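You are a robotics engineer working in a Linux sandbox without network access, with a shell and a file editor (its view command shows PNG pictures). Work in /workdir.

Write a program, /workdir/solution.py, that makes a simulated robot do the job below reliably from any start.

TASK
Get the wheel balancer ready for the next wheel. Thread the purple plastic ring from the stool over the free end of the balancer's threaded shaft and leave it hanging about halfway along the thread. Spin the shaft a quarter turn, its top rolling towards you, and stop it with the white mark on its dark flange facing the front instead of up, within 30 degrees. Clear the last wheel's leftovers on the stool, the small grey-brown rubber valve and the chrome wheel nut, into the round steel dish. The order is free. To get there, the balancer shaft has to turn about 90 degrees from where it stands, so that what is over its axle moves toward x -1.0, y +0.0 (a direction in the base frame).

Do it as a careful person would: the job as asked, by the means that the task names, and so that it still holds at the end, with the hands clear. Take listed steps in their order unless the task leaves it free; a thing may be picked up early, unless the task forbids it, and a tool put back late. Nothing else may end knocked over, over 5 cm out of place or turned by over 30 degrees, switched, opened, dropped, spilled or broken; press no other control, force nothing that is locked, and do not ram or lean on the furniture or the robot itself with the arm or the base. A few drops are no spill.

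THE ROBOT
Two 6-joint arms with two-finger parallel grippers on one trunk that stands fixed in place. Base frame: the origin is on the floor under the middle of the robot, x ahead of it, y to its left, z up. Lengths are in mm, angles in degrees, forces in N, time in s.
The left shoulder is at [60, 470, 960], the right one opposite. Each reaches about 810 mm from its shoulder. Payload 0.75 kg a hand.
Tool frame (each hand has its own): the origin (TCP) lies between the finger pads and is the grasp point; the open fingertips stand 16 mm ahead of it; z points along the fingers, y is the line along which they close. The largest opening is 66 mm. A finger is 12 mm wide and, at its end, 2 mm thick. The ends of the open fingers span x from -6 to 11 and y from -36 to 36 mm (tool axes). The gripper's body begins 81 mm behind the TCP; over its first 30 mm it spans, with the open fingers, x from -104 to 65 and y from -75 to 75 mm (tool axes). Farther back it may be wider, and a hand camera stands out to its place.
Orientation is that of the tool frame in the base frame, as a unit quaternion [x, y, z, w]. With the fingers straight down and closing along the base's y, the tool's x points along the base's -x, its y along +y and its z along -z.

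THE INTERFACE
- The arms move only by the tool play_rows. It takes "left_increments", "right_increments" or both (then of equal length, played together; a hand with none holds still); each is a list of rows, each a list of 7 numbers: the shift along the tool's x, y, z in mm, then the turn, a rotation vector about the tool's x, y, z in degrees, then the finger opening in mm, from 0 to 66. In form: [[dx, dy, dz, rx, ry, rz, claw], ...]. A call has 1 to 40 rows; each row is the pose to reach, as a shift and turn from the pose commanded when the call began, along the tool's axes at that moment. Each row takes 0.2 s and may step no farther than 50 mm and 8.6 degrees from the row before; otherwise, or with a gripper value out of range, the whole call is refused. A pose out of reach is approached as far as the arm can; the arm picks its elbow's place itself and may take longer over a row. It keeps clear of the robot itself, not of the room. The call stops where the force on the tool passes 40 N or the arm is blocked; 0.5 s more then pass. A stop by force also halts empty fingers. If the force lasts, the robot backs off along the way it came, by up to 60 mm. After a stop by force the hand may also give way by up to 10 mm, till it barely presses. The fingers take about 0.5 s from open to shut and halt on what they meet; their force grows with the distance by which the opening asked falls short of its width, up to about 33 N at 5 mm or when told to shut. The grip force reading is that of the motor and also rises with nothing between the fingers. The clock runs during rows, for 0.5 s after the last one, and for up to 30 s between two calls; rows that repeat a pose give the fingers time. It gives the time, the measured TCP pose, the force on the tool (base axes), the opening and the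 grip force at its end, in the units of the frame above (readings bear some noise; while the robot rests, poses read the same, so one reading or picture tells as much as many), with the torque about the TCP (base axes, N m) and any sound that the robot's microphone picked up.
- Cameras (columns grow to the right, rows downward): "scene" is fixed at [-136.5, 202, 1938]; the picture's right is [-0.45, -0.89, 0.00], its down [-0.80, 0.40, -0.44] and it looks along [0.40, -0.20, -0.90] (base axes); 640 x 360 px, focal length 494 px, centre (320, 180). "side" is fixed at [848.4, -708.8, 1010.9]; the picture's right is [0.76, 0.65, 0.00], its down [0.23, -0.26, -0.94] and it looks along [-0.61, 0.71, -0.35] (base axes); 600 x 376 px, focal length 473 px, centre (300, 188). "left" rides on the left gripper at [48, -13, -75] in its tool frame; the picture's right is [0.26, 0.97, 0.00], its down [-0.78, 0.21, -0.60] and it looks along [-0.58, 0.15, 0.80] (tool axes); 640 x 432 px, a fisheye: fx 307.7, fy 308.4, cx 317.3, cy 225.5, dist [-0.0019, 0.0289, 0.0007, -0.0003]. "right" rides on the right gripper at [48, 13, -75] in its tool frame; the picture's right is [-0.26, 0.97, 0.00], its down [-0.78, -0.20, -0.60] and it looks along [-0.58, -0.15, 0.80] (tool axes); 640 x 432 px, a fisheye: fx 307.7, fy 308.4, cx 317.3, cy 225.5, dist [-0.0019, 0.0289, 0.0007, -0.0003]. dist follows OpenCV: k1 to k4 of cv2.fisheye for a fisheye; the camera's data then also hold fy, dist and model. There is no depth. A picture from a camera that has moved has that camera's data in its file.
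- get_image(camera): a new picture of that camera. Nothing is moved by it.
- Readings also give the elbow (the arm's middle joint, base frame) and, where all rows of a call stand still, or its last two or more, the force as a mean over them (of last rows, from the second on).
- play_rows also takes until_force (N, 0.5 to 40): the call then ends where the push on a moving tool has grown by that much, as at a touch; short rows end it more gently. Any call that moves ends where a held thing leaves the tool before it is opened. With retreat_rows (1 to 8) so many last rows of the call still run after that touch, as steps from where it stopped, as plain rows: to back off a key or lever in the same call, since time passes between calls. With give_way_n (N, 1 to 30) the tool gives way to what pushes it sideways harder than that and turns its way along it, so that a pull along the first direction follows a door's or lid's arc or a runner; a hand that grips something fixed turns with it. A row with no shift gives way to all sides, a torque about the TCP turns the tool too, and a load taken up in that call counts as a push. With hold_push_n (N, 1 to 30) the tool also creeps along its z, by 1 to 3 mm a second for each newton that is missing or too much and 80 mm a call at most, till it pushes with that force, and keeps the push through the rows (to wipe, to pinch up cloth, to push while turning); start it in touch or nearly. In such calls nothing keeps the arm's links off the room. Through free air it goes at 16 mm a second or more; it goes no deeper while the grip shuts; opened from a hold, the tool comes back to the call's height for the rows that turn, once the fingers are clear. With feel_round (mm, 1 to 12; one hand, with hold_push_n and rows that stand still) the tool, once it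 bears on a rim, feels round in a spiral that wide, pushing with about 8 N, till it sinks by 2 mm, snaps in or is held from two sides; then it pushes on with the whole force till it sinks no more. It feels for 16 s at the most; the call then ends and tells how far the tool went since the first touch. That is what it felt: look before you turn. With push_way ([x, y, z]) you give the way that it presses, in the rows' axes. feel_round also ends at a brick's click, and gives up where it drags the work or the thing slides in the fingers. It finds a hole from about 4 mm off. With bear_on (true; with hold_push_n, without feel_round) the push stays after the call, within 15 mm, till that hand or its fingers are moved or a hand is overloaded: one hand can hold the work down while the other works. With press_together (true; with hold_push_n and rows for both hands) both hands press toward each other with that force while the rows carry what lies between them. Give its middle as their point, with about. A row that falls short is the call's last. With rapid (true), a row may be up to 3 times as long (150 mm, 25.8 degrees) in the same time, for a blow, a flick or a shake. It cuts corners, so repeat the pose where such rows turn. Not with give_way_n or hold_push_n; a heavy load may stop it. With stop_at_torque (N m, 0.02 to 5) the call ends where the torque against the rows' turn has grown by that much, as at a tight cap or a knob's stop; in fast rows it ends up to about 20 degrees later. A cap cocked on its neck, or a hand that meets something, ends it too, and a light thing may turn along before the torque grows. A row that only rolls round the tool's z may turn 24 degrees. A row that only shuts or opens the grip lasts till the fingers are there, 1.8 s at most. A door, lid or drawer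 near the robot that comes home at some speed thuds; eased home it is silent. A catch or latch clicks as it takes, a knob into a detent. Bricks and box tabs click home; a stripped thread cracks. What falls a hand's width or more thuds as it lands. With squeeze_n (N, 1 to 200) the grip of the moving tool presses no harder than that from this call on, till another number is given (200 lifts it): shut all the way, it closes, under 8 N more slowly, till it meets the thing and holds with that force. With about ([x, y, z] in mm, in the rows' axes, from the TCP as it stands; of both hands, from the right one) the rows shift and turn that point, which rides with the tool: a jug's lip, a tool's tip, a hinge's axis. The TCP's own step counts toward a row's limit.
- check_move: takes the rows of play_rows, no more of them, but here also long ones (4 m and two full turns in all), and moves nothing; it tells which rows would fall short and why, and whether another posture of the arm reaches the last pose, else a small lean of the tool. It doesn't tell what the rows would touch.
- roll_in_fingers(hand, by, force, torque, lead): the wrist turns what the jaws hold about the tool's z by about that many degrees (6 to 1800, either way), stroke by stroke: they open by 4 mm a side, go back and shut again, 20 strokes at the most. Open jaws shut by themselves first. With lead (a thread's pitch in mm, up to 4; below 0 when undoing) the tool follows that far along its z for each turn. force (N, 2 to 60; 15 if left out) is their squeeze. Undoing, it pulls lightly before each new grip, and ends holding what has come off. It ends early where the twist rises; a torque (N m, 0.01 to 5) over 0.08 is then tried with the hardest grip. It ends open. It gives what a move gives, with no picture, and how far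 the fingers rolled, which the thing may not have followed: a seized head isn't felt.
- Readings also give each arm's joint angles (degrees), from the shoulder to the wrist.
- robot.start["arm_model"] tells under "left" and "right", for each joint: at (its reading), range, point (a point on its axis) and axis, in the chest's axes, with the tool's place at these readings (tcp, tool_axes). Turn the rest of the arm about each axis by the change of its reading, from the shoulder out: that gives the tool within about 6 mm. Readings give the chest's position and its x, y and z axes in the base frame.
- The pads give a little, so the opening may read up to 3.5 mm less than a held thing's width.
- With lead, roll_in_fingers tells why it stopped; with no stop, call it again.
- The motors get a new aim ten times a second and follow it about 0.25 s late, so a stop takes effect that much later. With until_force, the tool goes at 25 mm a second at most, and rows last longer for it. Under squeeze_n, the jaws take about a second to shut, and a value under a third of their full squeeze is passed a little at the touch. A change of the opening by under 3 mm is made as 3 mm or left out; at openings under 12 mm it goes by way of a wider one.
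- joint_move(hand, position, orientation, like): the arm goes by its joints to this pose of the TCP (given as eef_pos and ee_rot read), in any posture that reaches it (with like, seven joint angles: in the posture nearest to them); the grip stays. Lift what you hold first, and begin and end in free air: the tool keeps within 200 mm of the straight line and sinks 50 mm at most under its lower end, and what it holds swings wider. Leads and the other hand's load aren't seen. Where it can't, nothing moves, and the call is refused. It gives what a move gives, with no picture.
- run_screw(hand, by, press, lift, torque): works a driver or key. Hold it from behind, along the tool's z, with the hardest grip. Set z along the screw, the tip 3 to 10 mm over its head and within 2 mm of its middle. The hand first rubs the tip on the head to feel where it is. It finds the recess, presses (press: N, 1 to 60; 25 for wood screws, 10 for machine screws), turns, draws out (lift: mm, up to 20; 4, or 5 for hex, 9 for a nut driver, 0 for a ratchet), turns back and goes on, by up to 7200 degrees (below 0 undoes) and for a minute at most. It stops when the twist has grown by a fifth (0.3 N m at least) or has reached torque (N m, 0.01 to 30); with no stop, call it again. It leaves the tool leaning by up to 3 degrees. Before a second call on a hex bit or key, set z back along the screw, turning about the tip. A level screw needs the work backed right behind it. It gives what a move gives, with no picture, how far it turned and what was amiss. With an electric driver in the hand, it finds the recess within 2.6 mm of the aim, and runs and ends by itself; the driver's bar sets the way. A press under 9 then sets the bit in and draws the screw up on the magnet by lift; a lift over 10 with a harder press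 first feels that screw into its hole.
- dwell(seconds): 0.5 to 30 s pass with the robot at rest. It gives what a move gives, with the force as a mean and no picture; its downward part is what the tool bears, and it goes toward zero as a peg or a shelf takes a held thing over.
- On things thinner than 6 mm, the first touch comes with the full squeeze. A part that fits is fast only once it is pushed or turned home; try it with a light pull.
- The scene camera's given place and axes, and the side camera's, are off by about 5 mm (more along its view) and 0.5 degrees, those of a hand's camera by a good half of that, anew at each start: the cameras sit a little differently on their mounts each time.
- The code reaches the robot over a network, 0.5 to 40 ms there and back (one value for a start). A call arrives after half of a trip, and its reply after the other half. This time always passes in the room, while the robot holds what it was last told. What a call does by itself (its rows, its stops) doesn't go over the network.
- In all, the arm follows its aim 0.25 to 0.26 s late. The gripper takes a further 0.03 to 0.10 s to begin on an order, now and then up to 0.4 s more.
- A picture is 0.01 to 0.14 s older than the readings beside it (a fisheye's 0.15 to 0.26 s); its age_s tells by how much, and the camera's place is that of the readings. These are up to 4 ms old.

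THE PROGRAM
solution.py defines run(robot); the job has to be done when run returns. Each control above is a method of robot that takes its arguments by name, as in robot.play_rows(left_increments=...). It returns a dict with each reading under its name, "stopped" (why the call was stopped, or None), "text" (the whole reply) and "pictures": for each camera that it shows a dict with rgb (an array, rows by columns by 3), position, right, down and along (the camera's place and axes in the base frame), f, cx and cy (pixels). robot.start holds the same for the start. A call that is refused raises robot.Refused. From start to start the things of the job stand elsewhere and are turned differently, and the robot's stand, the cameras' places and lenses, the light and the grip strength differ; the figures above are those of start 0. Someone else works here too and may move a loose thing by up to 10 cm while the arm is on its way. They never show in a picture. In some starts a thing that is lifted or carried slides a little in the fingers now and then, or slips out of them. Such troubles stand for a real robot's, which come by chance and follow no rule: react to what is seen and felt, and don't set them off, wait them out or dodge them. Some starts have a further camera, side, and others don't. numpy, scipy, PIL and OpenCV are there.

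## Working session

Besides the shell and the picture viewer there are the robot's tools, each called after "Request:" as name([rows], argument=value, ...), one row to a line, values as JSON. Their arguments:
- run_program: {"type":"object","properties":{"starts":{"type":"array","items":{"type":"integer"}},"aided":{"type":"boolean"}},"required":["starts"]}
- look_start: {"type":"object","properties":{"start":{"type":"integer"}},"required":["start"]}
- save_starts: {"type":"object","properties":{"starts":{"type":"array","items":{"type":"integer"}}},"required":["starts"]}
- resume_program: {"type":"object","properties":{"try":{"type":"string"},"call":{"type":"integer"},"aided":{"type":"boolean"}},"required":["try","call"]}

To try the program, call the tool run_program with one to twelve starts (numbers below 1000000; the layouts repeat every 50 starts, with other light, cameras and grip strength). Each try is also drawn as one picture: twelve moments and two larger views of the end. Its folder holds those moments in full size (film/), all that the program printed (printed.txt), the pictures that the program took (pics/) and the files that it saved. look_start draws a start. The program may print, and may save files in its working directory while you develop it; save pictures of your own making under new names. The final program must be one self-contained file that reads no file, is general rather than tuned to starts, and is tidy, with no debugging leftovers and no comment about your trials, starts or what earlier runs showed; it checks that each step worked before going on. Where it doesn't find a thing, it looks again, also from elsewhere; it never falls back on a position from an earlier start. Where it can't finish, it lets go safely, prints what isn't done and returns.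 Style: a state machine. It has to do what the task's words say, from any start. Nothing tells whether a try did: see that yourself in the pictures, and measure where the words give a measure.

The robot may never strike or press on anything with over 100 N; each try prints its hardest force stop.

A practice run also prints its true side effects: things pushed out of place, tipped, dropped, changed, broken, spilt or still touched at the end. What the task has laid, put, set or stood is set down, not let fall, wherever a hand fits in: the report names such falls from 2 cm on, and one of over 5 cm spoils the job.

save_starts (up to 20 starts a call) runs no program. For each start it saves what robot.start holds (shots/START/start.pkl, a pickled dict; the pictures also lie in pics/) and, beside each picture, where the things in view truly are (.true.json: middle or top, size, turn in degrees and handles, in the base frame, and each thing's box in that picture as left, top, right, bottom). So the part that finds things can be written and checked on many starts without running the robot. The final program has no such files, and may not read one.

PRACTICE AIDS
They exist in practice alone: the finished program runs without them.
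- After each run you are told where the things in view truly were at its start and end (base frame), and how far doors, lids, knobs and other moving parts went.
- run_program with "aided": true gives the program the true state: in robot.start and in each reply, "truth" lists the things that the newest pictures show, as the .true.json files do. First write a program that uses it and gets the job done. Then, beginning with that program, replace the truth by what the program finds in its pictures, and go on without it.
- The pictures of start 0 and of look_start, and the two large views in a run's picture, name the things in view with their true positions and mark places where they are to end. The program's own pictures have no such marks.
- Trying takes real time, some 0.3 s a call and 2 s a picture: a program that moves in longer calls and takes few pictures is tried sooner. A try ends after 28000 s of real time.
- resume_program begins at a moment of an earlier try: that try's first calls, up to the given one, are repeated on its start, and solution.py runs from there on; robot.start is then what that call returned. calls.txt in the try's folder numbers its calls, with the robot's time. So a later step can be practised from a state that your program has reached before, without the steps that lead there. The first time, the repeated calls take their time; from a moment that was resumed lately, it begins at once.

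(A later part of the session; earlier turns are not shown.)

View /workdir/m_right.png

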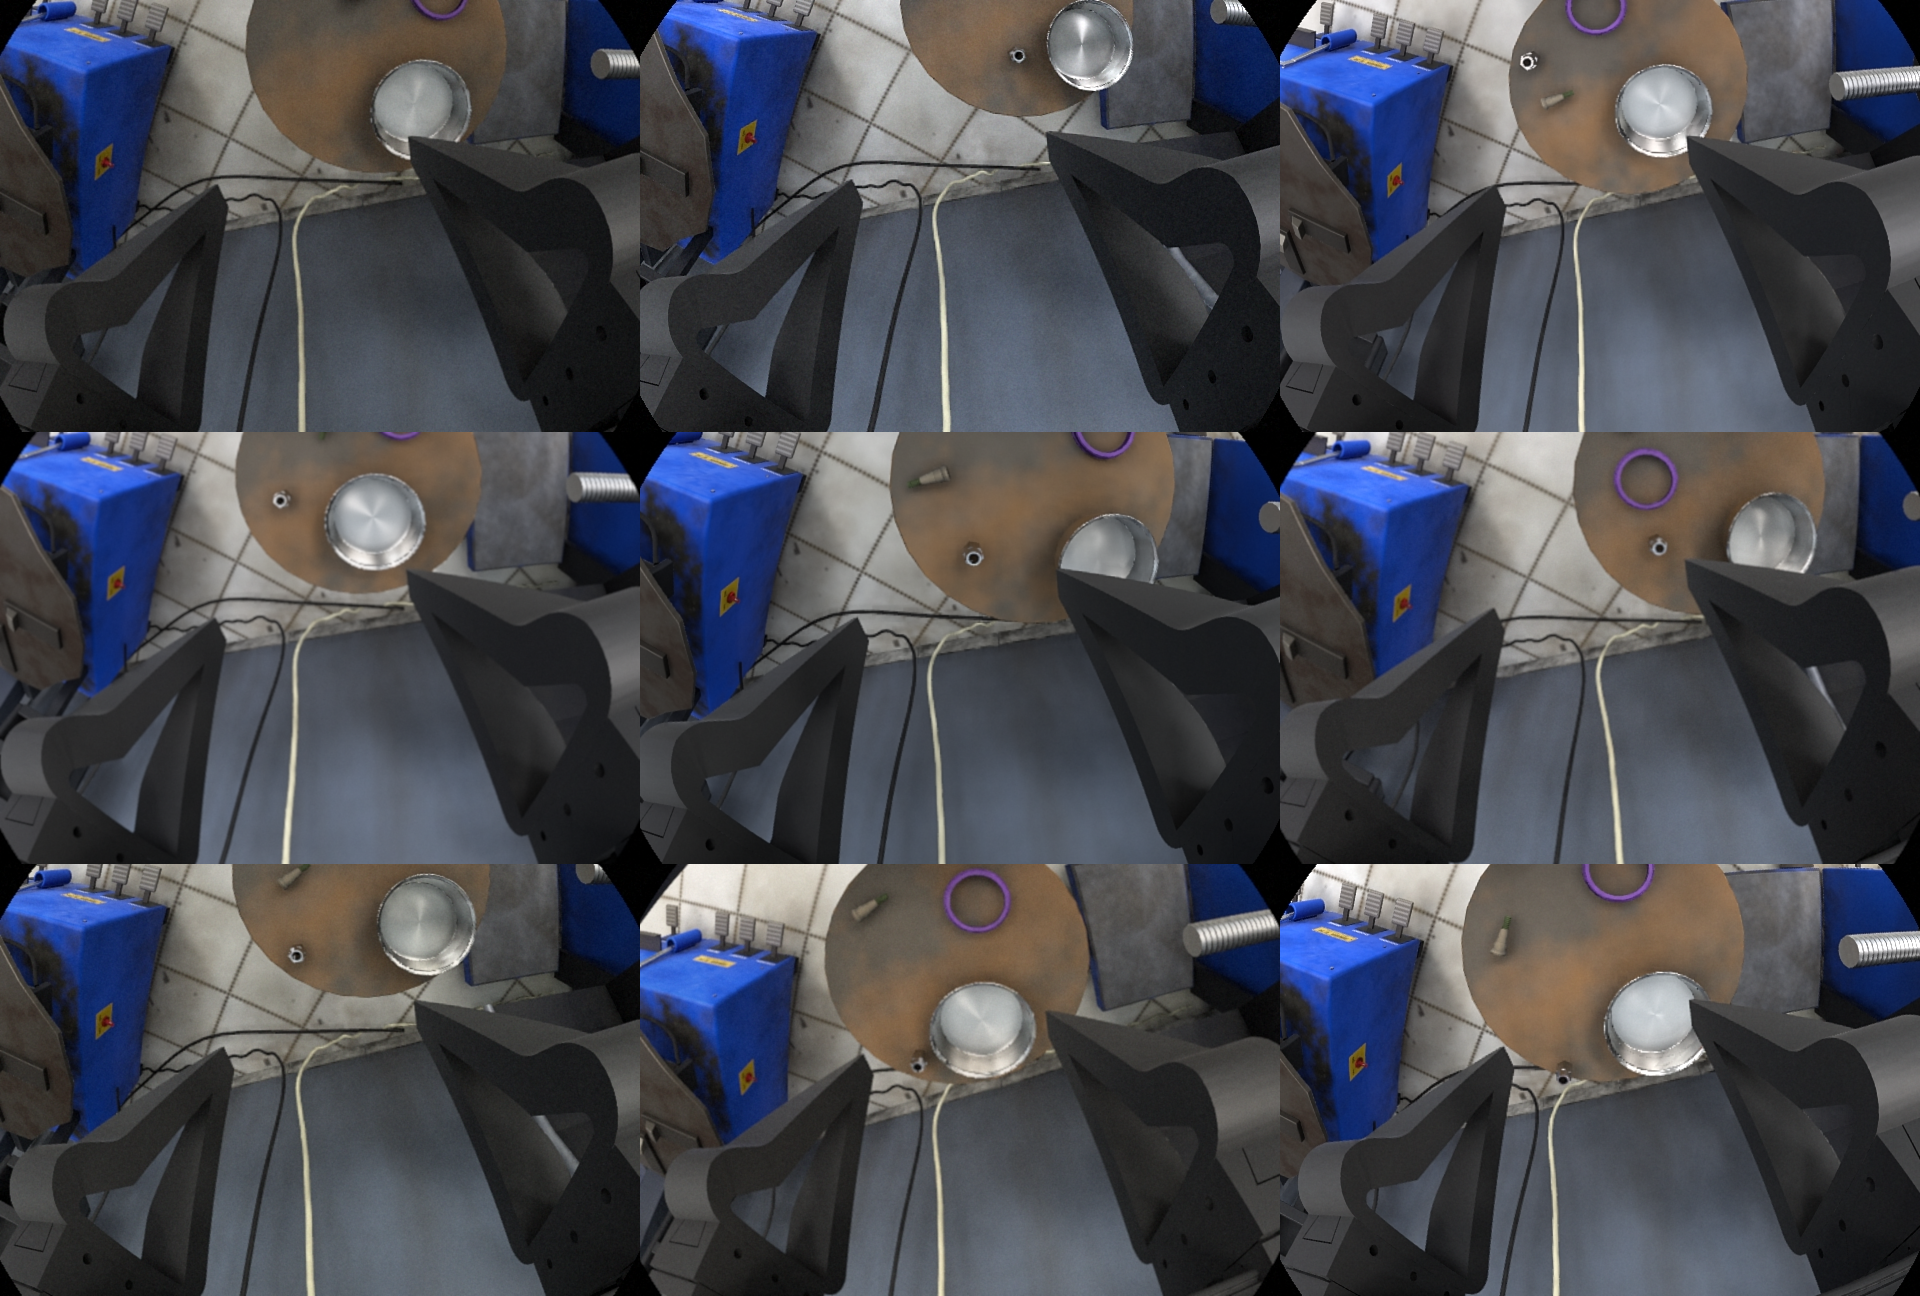

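View /workdir/m_left.png

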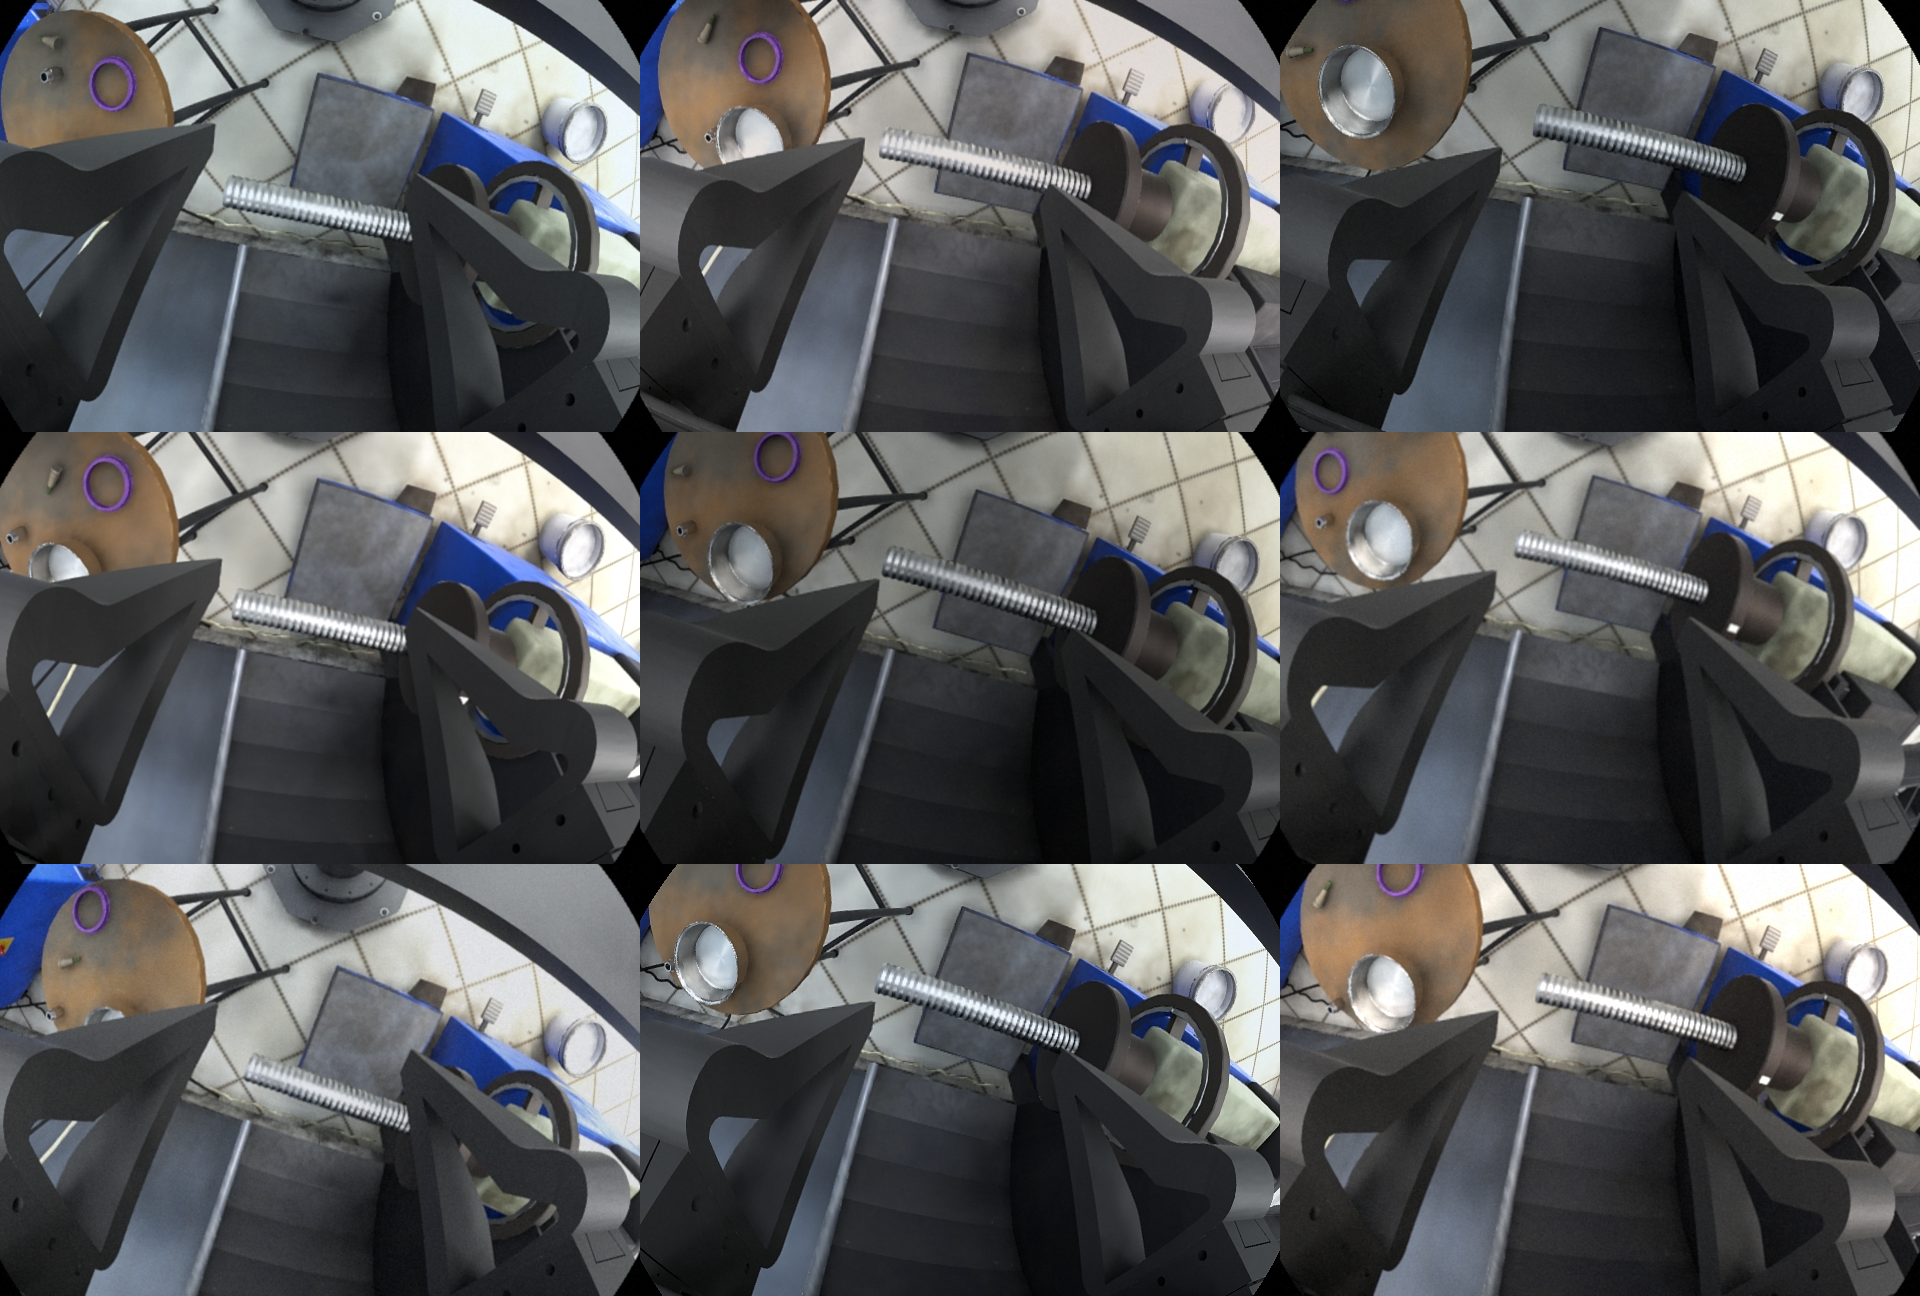

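View /workdir/m_side.png

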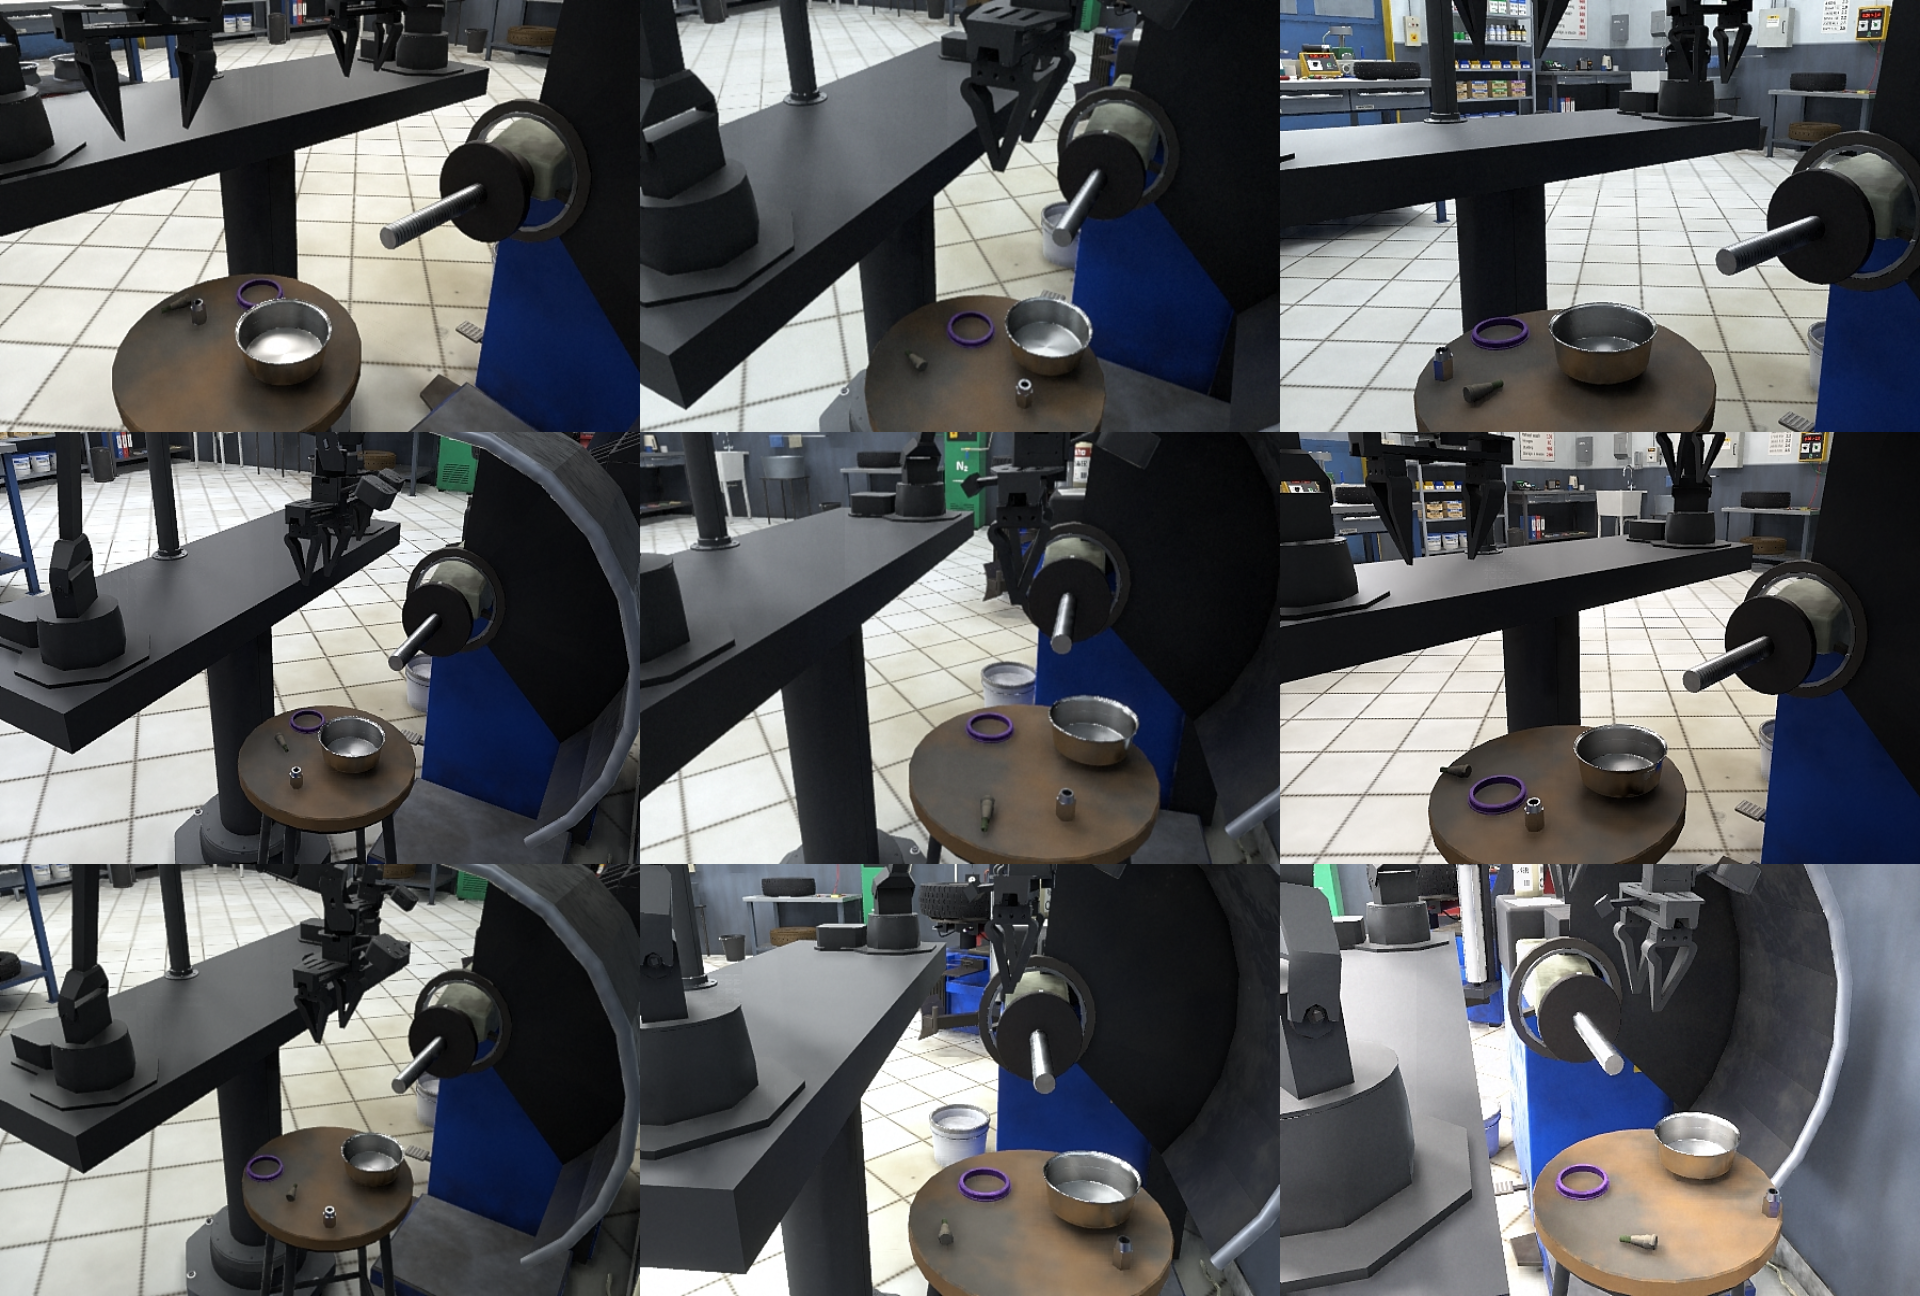

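```bash
cd /workdir; mkdir -p dev; cat > dev/geo.py <<'E'
import numpy as np, json, glob, pickle, cv2
from scipy.spatial.transform import Rotation as Rot
class Cam:
    def __init__(s,d):
        s.p=np.array(d['position'],float)
        R=np.array([d['right'],d['down'],d['along']],float).T
        u,_,vt=np.linalg.svd(R); s.R=u@vt
        s.f=d['f']; s.fy=d.get('fy',d['f']); s.cx=d['cx']; s.cy=d['cy']
        s.k=np.array(d['dist']) if d.get('model')=='fisheye' else None
        s.rgb=d.get('rgb')
    def projc(s,X):
        X=np.asarray(X,float)
        if s.k is None:
            return np.stack([s.cx+s.f*X[...,0]/X[...,2],s.cy+s.fy*X[...,1]/X[...,2]],-1)
        r=np.hypot(X[...,0],X[...,1])+1e-9
        t=np.arctan2(r,X[...,2]); t2=t*t
        td=t*(1+t2*(s.k[0]+t2*(s.k[1]+t2*(s.k[2]+t2*s.k[3]))))
        return np.stack([s.cx+s.f*td*X[...,0]/r,s.cy+s.fy*td*X[...,1]/r],-1)
    def proj(s,P): return s.projc((np.asarray(P,float)-s.p)@s.R)
    def rayc(s,uv):
        uv=np.asarray(uv,float); x=(uv[...,0]-s.cx)/s.f; y=(uv[...,1]-s.cy)/s.fy
        if s.k is None:
            d=np.stack([x,y,np.ones_like(x)],-1); return d/np.linalg.norm(d,axis=-1,keepdims=True)
        td=np.hypot(x,y)+1e-12; t=td.copy()
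        for _ in range(8):
            t2=t*t; t=td/(1+t2*(s.k[0]+t2*(s.k[1]+t2*(s.k[2]+t2*s.k[3]))))
        return np.stack([np.sin(t)*x/td,np.sin(t)*y/td,np.cos(t)],-1)
    def ray(s,uv): return s.rayc(uv)@s.R.T
    def onz(s,uv,z):
        d=s.ray(uv); return s.p+d*((z-s.p[2])/d[...,2])[...,None]
def start(i): return pickle.load(open(f'/workdir/shots/{i}/start.pkl','rb'))
def truth(i,cam=None):
    th={}
    for f in glob.glob(f'/workdir/shots/{i}/pics/000_{cam or "*"}.true.json'):
        for t in json.load(open(f))['things']: th[t['name']]=t
    return th
E
cd dev; python3 - <<'E'
from geo import *
for i in range(0,16):
    s=start(i)
    for c in ('right','left','scene'):
        cam=Cam(s['pictures'][c]); th=truth(i,c)
        o=[]
        for n in ('purple hub ring','chrome wheel nut','perished snap-in valve'):
            if n in th:
                b=th[n]['box']; o.append(np.round(np.array([(b[0]+b[2])/2,(b[1]+b[3])/2])-cam.proj(th[n]['centre']),1).tolist())
        print(i,c,o,end=' | ')
    p=s['pictures']['right']; R=Rot.from_quat(s['right_ee_rot']).as_matrix()
    print(np.round((p['position']-s['right_eef_pos'])@R,1),p['f'],p['cx'],p['cy'])
E
```

```text
0 right [[-6.8, 4.9], [-10.3, 0.8], [-11.2, 2.7]] | 0 left [[-12.4, 10.4], [-8.2, 14.9], [-8.7, 15.2]] | 0 scene [[2.8, 0.7], [3.1, 0.1], [3.2, -0.6]] | [ 47.7  12.2 -75.2] 307.7 317.3 225.5
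1 right [[7.0, -2.8], [6.1, -6.4], [7.3, -8.5]] | 1 left [[-0.4, 7.2], [0.1, 7.7], [2.5, 10.2]] | 1 scene [[-1.9, 0.1], [-1.6, -0.2], [-2.7, 0.1]] | [ 48.2  12.3 -75.2] 307.7 317.3 225.5
2 right [[3.1, 7.1], [-0.9, 3.3], [1.4, 4.4]] | 2 left [[11.0, 10.3], [8.7, 10.0], [10.4, 14.5]] | 2 scene [[0.7, -1.0], [0.6, -1.0], [2.1, -2.1]] | [ 48.2  11.9 -75.2] 307.7 317.3 225.5
3 right [[-0.9, -13.7], [-0.0, -11.4], [0.9, -10.8]] | 3 left [[-19.2, -8.6], [-22.2, -5.4], [-19.3, -6.9]] | 3 scene [[1.6, 0.8], [2.6, 0.8], [2.5, 0.3]] | [ 48.2  12.3 -75.2] 307.7 317.3 225.5
4 right [[22.9, -12.7], [17.3, -16.0], [21.8, -16.2]] | 4 left [[-6.4, -19.3], [-10.2, -14.0], [-8.1, -18.5]] | 4 scene [[-2.6, -3.5], [-2.8, -3.1], [-3.1, -2.6]] | [ 48.2  11.9 -75.4] 307.7 317.3 225.5
5 right [[3.0, -1.4], [-6.3, -8.1], [-3.2, -12.8]] | 5 left [[23.3, 6.1], [18.0, -2.3], [24.2, -1.5]] | 5 scene [[0.5, 0.4], [0.9, -0.5], [0.8, -0.8]] | [ 48.1  11.8 -75. ] 307.7 317.3 225.5
6 right [[5.9, -3.9], [5.4, -3.6], [7.3, -2.3]] | 6 left [[-12.7, -6.0], [-14.9, -4.1], [-10.9, -5.8]] | 6 scene [[2.3, 3.3], [1.8, 3.4], [1.3, 2.9]] | [ 48.1  12.2 -75.3] 307.7 317.3 225.5
7 right [[-5.0, -3.3], [1.7, -4.6], [-2.4, -3.3]] | 7 left [[31.2, 2.7], [13.4, -5.5], [21.6, -1.5]] | Traceback (most recent call last):
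  File "<stdin>", line 9, in <module>
KeyError: 'box'
```

```bash
cd /workdir; cat > dev/lib0.py <<'E'
import numpy as np, cv2, pickle
from scipy.spatial.transform import Rotation as Rot
np.set_printoptions(precision=1,suppress=True,linewidth=160)
def unit(v):
    v=np.asarray(v,float); return v/np.linalg.norm(v)
def frame(z,y):
    z=unit(z); y=unit(np.asarray(y,float)-z*np.dot(y,z)); return np.column_stack([np.cross(y,z),y,z])
def rot(axis,deg): return Rot.from_rotvec(unit(axis)*np.radians(deg)).as_matrix()
def rv(R): return Rot.from_matrix(R).as_rotvec(degrees=True)
DOWN=frame([0,0,-1],[0,1,0])
class Bot:
    def __init__(s,robot):
        s.robot=robot; s.r=robot.start; s.log=[]
        s.cmd={h:s.pose(h) for h in('left','right')}
        s.claw={h:float(min(66,s.r[h+'_width'])) for h in('left','right')}
        s.truth={}; s.take(s.r)
    def take(s,r):
        if 'left_eef_pos' in r: s.r=r
        for t in r.get('truth',[]) or []:
            if isinstance(t,dict): s.truth[t['name']]=t
        return r
    def pose(s,h): return np.array(s.r[h+'_eef_pos'],float),Rot.from_quat(s.r[h+'_ee_rot']).as_matrix()
    def move(s,h,p=None,R=None,claw=None,step=35,turn=7,hold=0,**kw):
        p0,R0=s.cmd[h]
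        p=p0 if p is None else np.asarray(p,float); R=R0 if R is None else R
        if claw is not None: s.claw[h]=claw
        d=R0.T@(p-p0); w=rv(R0.T@R)
        n=int(max(1,np.ceil(np.linalg.norm(d)/step),np.ceil(np.linalg.norm(w)/turn)))
        rows=[[*map(float,d*k/n),*map(float,w*k/n),s.claw[h]] for k in range(1,n+1)]
        rows+=[rows[-1]]*hold
        r=s.take(s.robot.play_rows(**{h+'_increments':rows},**kw))
        s.cmd[h]=(p,R)
        q,Q=s.pose(h)
        print(h,'t',r['t'],'cmd',p,'off',q-p,'rot',rv(Q@R.T),'F',r[h+'_wrist_force'],'w',r[h+'_width'],r[h+'_finger_force'],'J',r[h+'_joint angles'],r['stopped'],list(r['pictures']))
        return r
    def pic(s,c,tag=''):
        r=s.take(s.robot.get_image(camera=c))
        s.log.append(dict(tag=tag,cam=c,pic=r['pictures'][c],truth=r.get('truth'),r={k:v for k,v in s.r.items() if k not in('pictures','truth')},cmd=dict(s.cmd)))
        return r
    def save(s): pickle.dump(s.log,open('log.pkl','wb'))
E
cat > dev/e1.py <<'E'
def run(robot):
    b=Bot(robot)
    print(robot.start.get('truth'))
    ring=np.array(b.truth['purple hub ring']['centre'])
    r=b.move('right',[330,-300,950],DOWN); print(r['text']); 
    r=b.pic('right','ov'); print(r['text'], r.keys())
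    b.move('right',[330,-300,950],DOWN@rot([0,1,0],20)); b.pic('right','ov2')
    b.move('right',ring+[10,0,150],DOWN); b.pic('right','ring150')
    b.move('right',ring+[10,0,60],DOWN); b.pic('right','ring60'); b.pic('side')
    for w in (40,20,0):
        b.move('right',claw=w,hold=3); b.pic('right',f'w{w}')
    v=np.array(b.truth['perished snap-in valve']['centre']); n=np.array(b.truth['chrome wheel nut']['centre'])
    b.move('right',ring+[10,0,130],DOWN,claw=50)
    b.move('right',n+[0,0,120],DOWN); b.pic('right','nut120')
    b.move('right',(n+v)/2+[0,0,60],DOWN); b.pic('right','nut60'); b.pic('side')
    b.move('right',(n+v)/2+[0,0,200],DOWN)
    b.move('left',[400,80,850],DOWN); b.pic('left','shaft')
    b.move('left',[420,30,790],DOWN); b.pic('left','shaft2'); b.pic('side')
    b.move('left',[400,-30,820],DOWN@rot([0,0,1],45)); b.pic('left','shaft3'); b.pic('side')
    b.move('right',[400,-250,800],frame([0,1,-.5],[-1,0,0])); b.pic('right','seeleft'); b.pic('side'); b.pic('scene')
    b.save()
E
cat dev/lib0.py dev/e1.py > solution.py
```

```text
(no output)
```

Request:
run_program(starts=[0], aided=true)

```text
start 0: the program ran to its end; ended at 23 s after 34 calls; force stops 0; side effects: none; picture: runs/004_start0/film.png
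truly, at the start (base frame, mm): purple hub ring middle [322.0, -241.0, 640.0], turned 135.0 degrees; balancer shaft thread top [420.0, 90.0, 718.0], turned 0.0 degrees; balancer shaft middle [420.0, 234.0, 700.0], turned to 0.0 degrees (shut 0.0, open 360.0); perished snap-in valve middle [495.0, -376.0, 644.0], turned -169.0 degrees; top dish top [472.0, -252.0, 649.0], turned -7.0 degrees; chrome wheel nut middle [447.0, -377.0, 650.0], turned -44.0 degrees; steel parts dish middle [472.0, -252.0, 660.0], turned -7.0 degrees; balancer hood middle [716.0, 201.0, 844.0], turned to 72.0 degrees (shut 0.0, open 72.0)
truly, at the end (base frame, mm): purple hub ring middle [322.0, -241.0, 640.0], turned 135.0 degrees; balancer shaft thread top [420.0, 90.0, 718.0], turned 0.0 degrees; balancer shaft middle [420.0, 234.0, 700.0], turned to 0.0 degrees (shut 0.0, open 360.0); perished snap-in valve middle [495.0, -376.0, 644.0], turned -169.0 degrees; top dish top [472.0, -252.0, 649.0], turned -7.0 degrees; chrome wheel nut middle [447.0, -377.0, 650.0], turned -44.0 degrees; steel parts dish middle [472.0, -252.0, 660.0], turned -7.0 degrees; workshop stool middle [400.0, -300.0, 318.0], turned -90.0 degrees; balancer hood middle [716.0, 201.0, 844.0], turned to 72.0 degrees (shut 0.0, open 72.0)
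truly, parts that move: balancer shaft turns from 0 (shut) to 360 (open) degrees: 0 at the start, 0 to 0 on the way, 0 at the end; balancer hood turns from 0 (shut) to 72 (open) degrees: 72 at the start, 72 to 72 on the way, 72 at the end
 1263.1]
right joints allow a turn about the tool's z of: [140.0, -200.0]
chest position: [0.1, -0.1, 960.0]
chest axes: [[1.0, 0.0, 0.0], [0.0, 1.0, 0.0], [0.0, 0.0, 1.0]]
taken dict_keys(['stopped', 'text', 'taken', 'truth', 'pictures'])
right t 2.5 cmd [ 330. -300.  950.] off [-0.8 -1.4  1. ] rot [-0.4 -0.7 -0.2] F [-13.7, -6.6, -4.6] w 65.9 0.0 J [26.8, 7.3, 0.0, 104.4, 8.4, 86.0, 25.1] None []
right t 4.1 cmd [ 332. -241.  790.] off [5.4 1.5 6.4] rot [ 0.2 -0.2  0.1] F [3.9, 2.8, 6.0] w 65.9 0.1 J [39.7, 20.4, 0.0, 118.0, 0.0, 41.3, 39.6] None []
right t 5.2 cmd [ 332. -241.  700.] off [ 0.2 -2.8  3.6] rot [-0.3  0.3  0.2] F [-8.3, -6.4, 7.4] w 65.9 0.0 J [39.8, 35.1, 0.0, 118.3, -0.3, 27.1, 39.8] None []
right t 6.8 cmd [ 332. -241.  700.] off [ 0.5 -2.5  2.2] rot [-0.3  0.2  0.2] F [-6.2, -5.7, 6.9] w 40.0 0.0 J [39.8, 35.2, 0.0, 118.3, -0.3, 26.8, 39.8] None []
right t 8.3 cmd [ 332. -241.  700.] off [ 0.6 -2.4  2.2] rot [-0.3  0.1  0.2] F [-5.8, -4.6, 6.4] w 20.0 0.1 J [39.8, 35.2, 0.0, 118.3, -0.3, 26.8, 39.8] None []
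right t 9.9 cmd [ 332. -241.  700.] off [ 0.8 -2.3  2.2] rot [-0.3  0.1  0.2] F [-4.9, -4.5, 6.3] w 0.0 25.7 J [39.8, 35.2, 0.0, 118.3, -0.3, 26.7, 39.8] None []
right t 10.8 cmd [ 332. -241.  770.] off [ 2.5 -2.3 -9.6] rot [-0.7  0.2  0.2] F [9.3, 7.7, -9.2] w 50.0 0.1 J [39.8, 25.7, 0.0, 118.8, -0.6, 36.1, 40.1] None []
right t 12.6 cmd [ 447. -377.  770.] off [0.5 1.9 1.3] rot [ 0.  -0.3  0.2] F [-15.1, -3.2, 2.6] w 50.0 0.0 J [13.8, 28.9, 0.0, 109.1, -0.1, 41.8, 13.6] None []
right t 13.5 cmd [ 471.  -376.5  707. ] off [-1.6  0.3  3.6] rot [-0.1  0.3  0.2] F [-12.8, -2.2, 6.4] w 50.0 0.0 J [12.9, 40.5, 0.0, 102.4, -0.1, 37.5, 12.7] None []
right t 14.9 cmd [ 471.  -376.5  847. ] off [ -3.3  -3.1 -15.1] rot [-0.5  1.7  0.1] F [-3.6, -1.1, -8.9] w 50.0 0.2 J [12.5, 24.9, 0.0, 100.9, 0.0, 56.0, 12.4] None []
left t 16.2 cmd [400.  80. 850.] off [-2.4 -1.2  9.8] rot [-0.7 -0.5  0. ] F [1.6, -2.0, 5.3] w 65.9 0.1 J [49.2, 38.0, 0.0, 71.6, 0.2, 69.7, 49.1] None []
left t 17.4 cmd [420.  30. 790.] off [0.3 0.9 6.8] rot [-0.5 -0.2  0. ] F [-16.5, 19.3, 1.3] w 65.9 0.0 J [50.6, 54.9, 0.0, 52.1, 0.2, 72.7, 50.5] None []
left t 19.3 cmd [400. -30. 820.] off [ 1.9 -1.2 22.4] rot [-1.6 -1.2  0.3] F [-16.4, 24.1, 8.9] w 65.9 0.2 J [55.7, 68.3, 0.0, 16.7, -0.1, 93.0, 11.0] None []
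right t 23.1 cmd [ 400. -250.  800.] off [ 1.2 -1.2  2.5] rot [-0.4  0.2 -0.6] F [-11.5, -0.7, 6.5] w 50.0 0.2 J [6.9, 35.8, 0.0, 121.0, 85.2, 62.5, -153.7] None []
```

```bash
cd /workdir; ls runs/004_start0 runs/004_start0/pics | head -80; head -c 3500 runs/004_start0/printed.txt | tail -c 2100; cat runs/004_start0/calls.txt | head; cat > dev/mont.py <<'E'
import sys,pickle,cv2,numpy as np
def mont(ims,out,cols=3,size=(640,432)):
    ims=[cv2.resize(i,size) for i in ims]
    while len(ims)%cols: ims.append(np.zeros_like(ims[0]))
    cv2.imwrite(out,np.vstack([np.hstack(ims[i:i+cols]) for i in range(0,len(ims),cols)]))
if __name__=='__main__':
    L=pickle.load(open(sys.argv[1]+'/log.pkl','rb'))
    idx=eval(sys.argv[2]) if len(sys.argv)>2 else range(len(L))
    ims=[]
    for i in idx:
        e=L[i]; im=np.ascontiguousarray(e['pic']['rgb'][...,::-1]); cv2.putText(im,f"{i} {e['cam']} {e['tag']}",(5,im.shape[0]-10),0,.7,(0,255,255),2); ims.append(im)
    cols=int(sys.argv[3]) if len(sys.argv)>3 else 3
    sc=float(sys.argv[4]) if len(sys.argv)>4 else 1
    mont(ims,'/workdir/m.png',cols,(int(640*sc),int(432*sc))); print(len(L))
E
python3 dev/mont.py runs/004_start0 "[0,1,2,3,5,7,8,9,10]"
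```

```text
runs/004_start0:
calls.txt
film
film.png
log.pkl
pics
printed.txt
solution.py

runs/004_start0/pics:
000_left.json
000_left.png
000_right.json
000_right.png
000_scene.json
000_scene.png
000_side.json
000_side.png
002_right.json
002_right.png
004_right.json
004_right.png
006_right.json
006_right.png
009_right.json
009_right.png
010_side.json
010_side.png
012_right.json
012_right.png
014_right.json
014_right.png
016_right.json
016_right.png
020_right.json
020_right.png
022_right.json
022_right.png
023_side.json
023_side.png
027_left.json
027_left.png
029_left.json
029_left.png
030_side.json
030_side.png
032_left.json
032_left.png
033_side.json
033_side.png
036_right.json
036_right.png
037_side.json
037_side.png
038_scene.json
038_scene.png
006, -0.004]
left_wrist_force: [2.0, -3.1, 1.2]
left_torque: [0.17, 0.27, -0.05]
left_width: 65.9
left_finger_force: 0.0
left_joint angles: [55.6, 33.9, 0.0, 57.7, 0.0, 89.2, 55.8]
left_elbow: [182.9, 290.9, 1176.0]
right_eef_pos: [333.3, -301.9, 950.6]
right_ee_rot: [0.0, 1.0, -0.003, -0.002]
right_wrist_force: [7.6, 4.8, 4.9]
right_torque: [-0.25, 0.36, 0.03]
right_width: 65.9
right_finger_force: 0.1
right_joint angles: [31.7, -2.9, 0.0, 114.9, -0.1, 68.5, 31.7]
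right_elbow: [98.0, -447.0, 1263.1]
right joints allow a turn about the tool's z of: [140.0, -200.0]
chest position: [0.1, -0.1, 960.0]
chest axes: [[1.0, 0.0, 0.0], [0.0, 1.0, 0.0], [0.0, 0.0, 1.0]]
taken dict_keys(['stopped', 'text', 'taken', 'truth', 'pictures'])
right t 2.5 cmd [ 330. -300.  950.] off [-0.8 -1.4  1. ] rot [-0.4 -0.7 -0.2] F [-13.7, -6.6, -4.6] w 65.9 0.0 J [26.8, 7.3, 0.0, 104.4, 8.4, 86.0, 25.1] None []
right t 4.1 cmd [ 332. -241.  790.] off [5.4 1.5 6.4] rot [ 0.2 -0.2  0.1] F [3.9, 2.8, 6.0] w 65.9 0.1 J [39.7, 20.4, 0.0, 118.0, 0.0, 41.3, 39.6] None []
right t 5.2 cmd [ 332. -241.  700.] off [ 0.2 -2.8  3.6] rot [-0.3  0.3  0.2] F [-8.3, -6.4, 7.4] w 65.9 0.0 J [39.8, 35.1, 0.0, 118.3, -0.3, 27.1, 39.8] None []
right t 6.8 cmd [ 332. -241.  700.] off [ 0.5 -2.5  2.2] rot [-0.3  0.2  0.2] F [-6.2, -5.7, 6.9] w 40.0 0.0 J [39.8, 35.2, 0.0, 118.3, -0.3, 26.8, 39.8] None []
right t 8.3 cmd [ 332. -241.  700.] off [ 0.6 -2.4  2.2] rot [-0.3  0.1  0.2] F [-5.8, -4.6, 6.4] w 20.0 0.1 J [39.8, 35.2, 0.0, 118.3, -0.3, 26.8, 39.8] None []
right t 9.9 cmd [ 332. -241.  700.] off [ 0.8 -2.3  2.2] rot [-0.3  0.1  0.2] F [-4.9, -4.5, 6.3] w 0.0 25.7 J [39.8, 35.2, 0.0, 118.3, -0.3, 26.7, 39.8] None []
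right t 10.8 cmd [ 332. -241.  770.] off [ 2.5 -2.3 -9.6] rot [-0.7  0.2  0.2] F [9.3, 7.7, -9.2] w 50.0 0.1 J [39.8, 25.7, 0.0, 118.8, -0.6, 36.1, 40.1] None []
right t 12.6 cmd [ 447. -377.  770.] off [0.5 1.9 1.3] rot [ 0.  -0.3  0.2] F [-15.1, -3.2, 2.6] w 50.0 0.0 J [13.8, 28.9, 0.0, 109.1, -0.1, 41.8, 13.6] None []
right t 13.5 cmd [ 471.  -376.5  707. ] off [-1.6  0.3  3.6] rot [-0.1  0.31 1.4 s play_rows
2 1.4 s get_image
3 2.5 s play_rows
4 2.5 s get_image
5 4.1 s play_rows
6 4.1 s get_image
7 5.2 s play_rows
8 5.2 s get_image
9 5.3 s get_image
10 6.8 s play_rows
19
```

View /workdir/m.png

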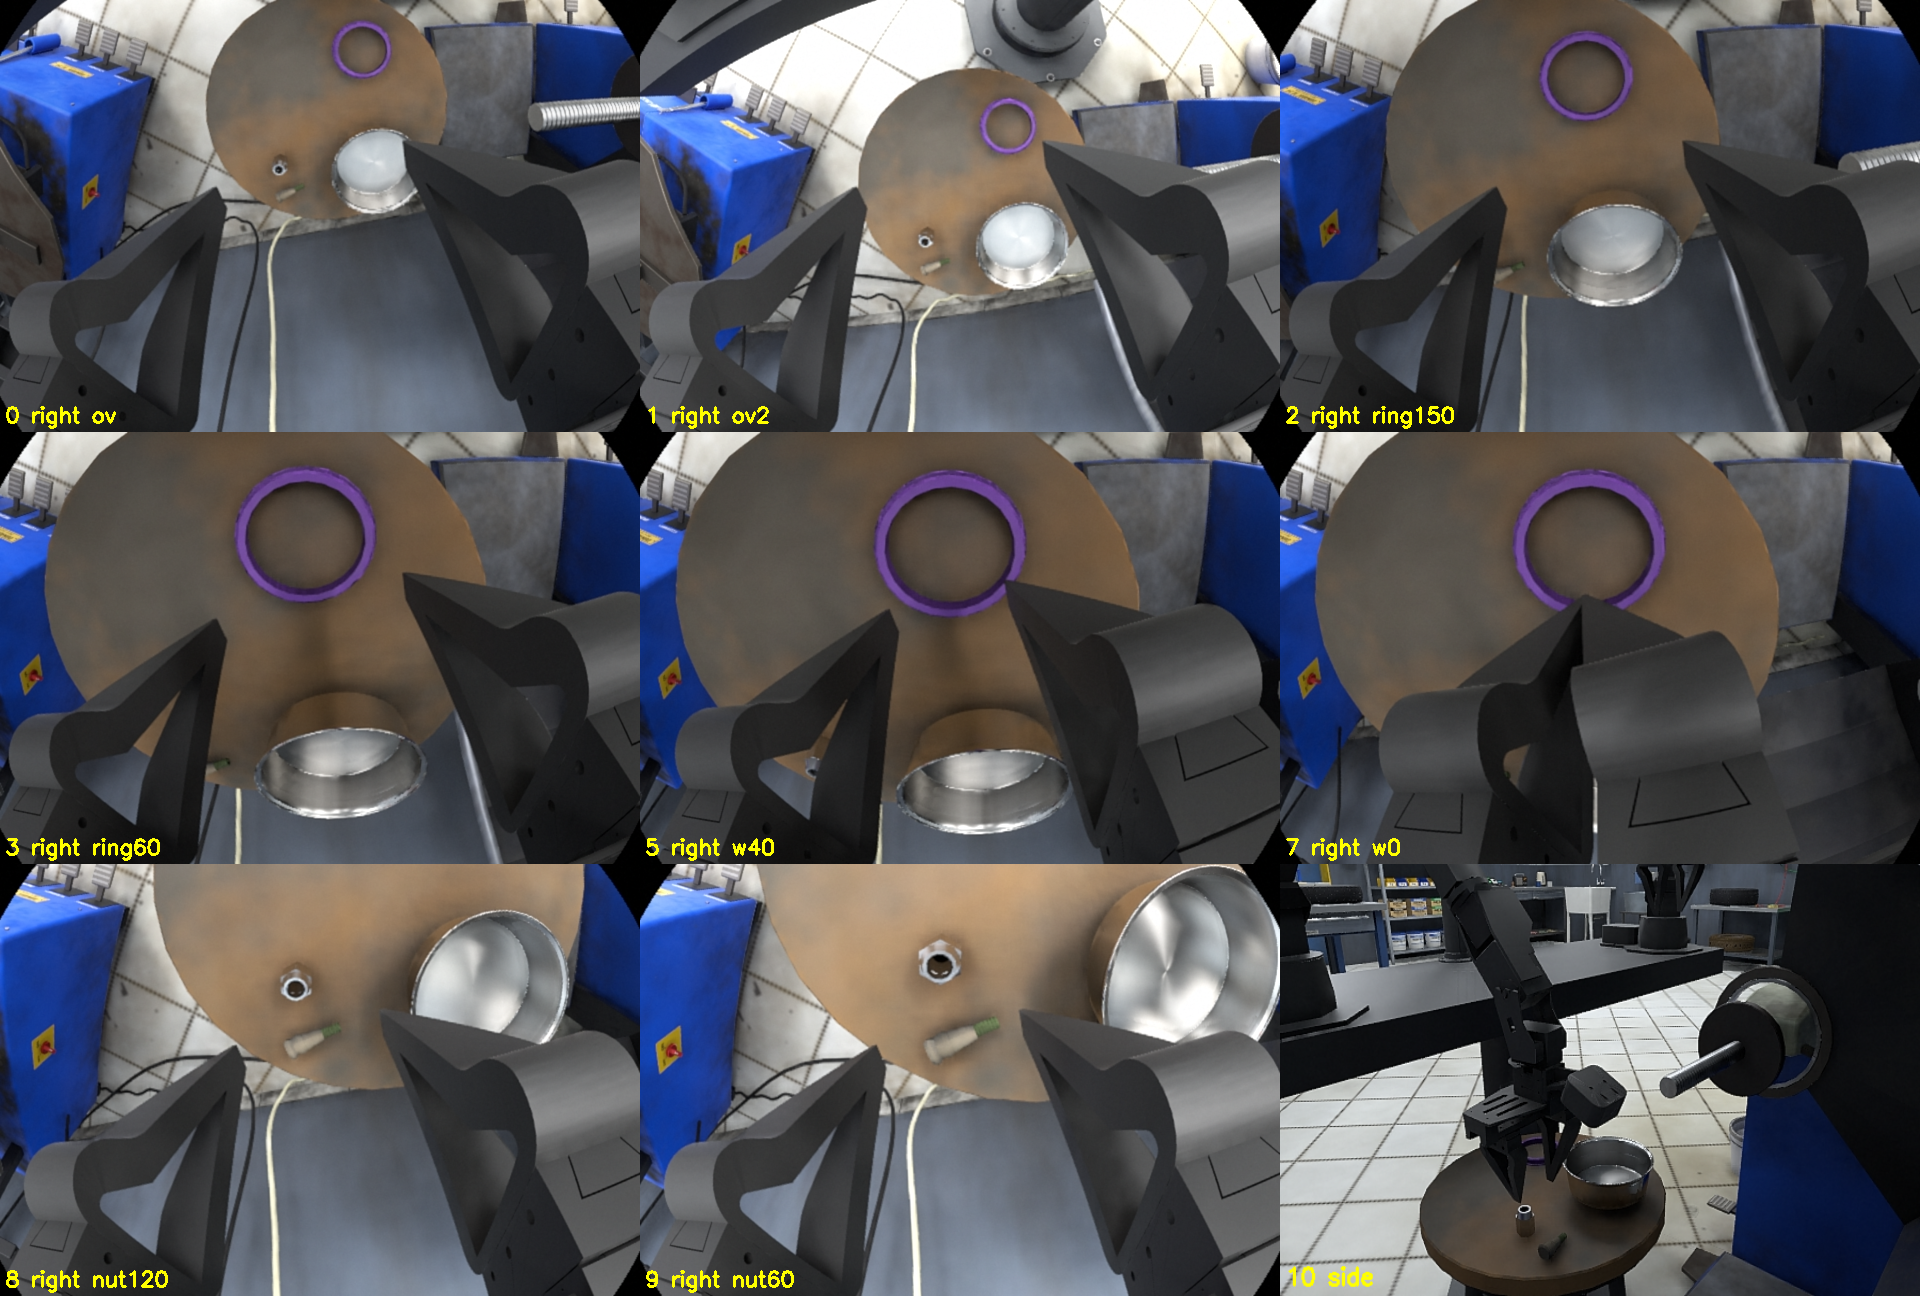

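```bash
cd /workdir; python3 dev/mont.py runs/004_start0 "[11,12,13,14,15,16,17,18,4]"
```

```text
19
```

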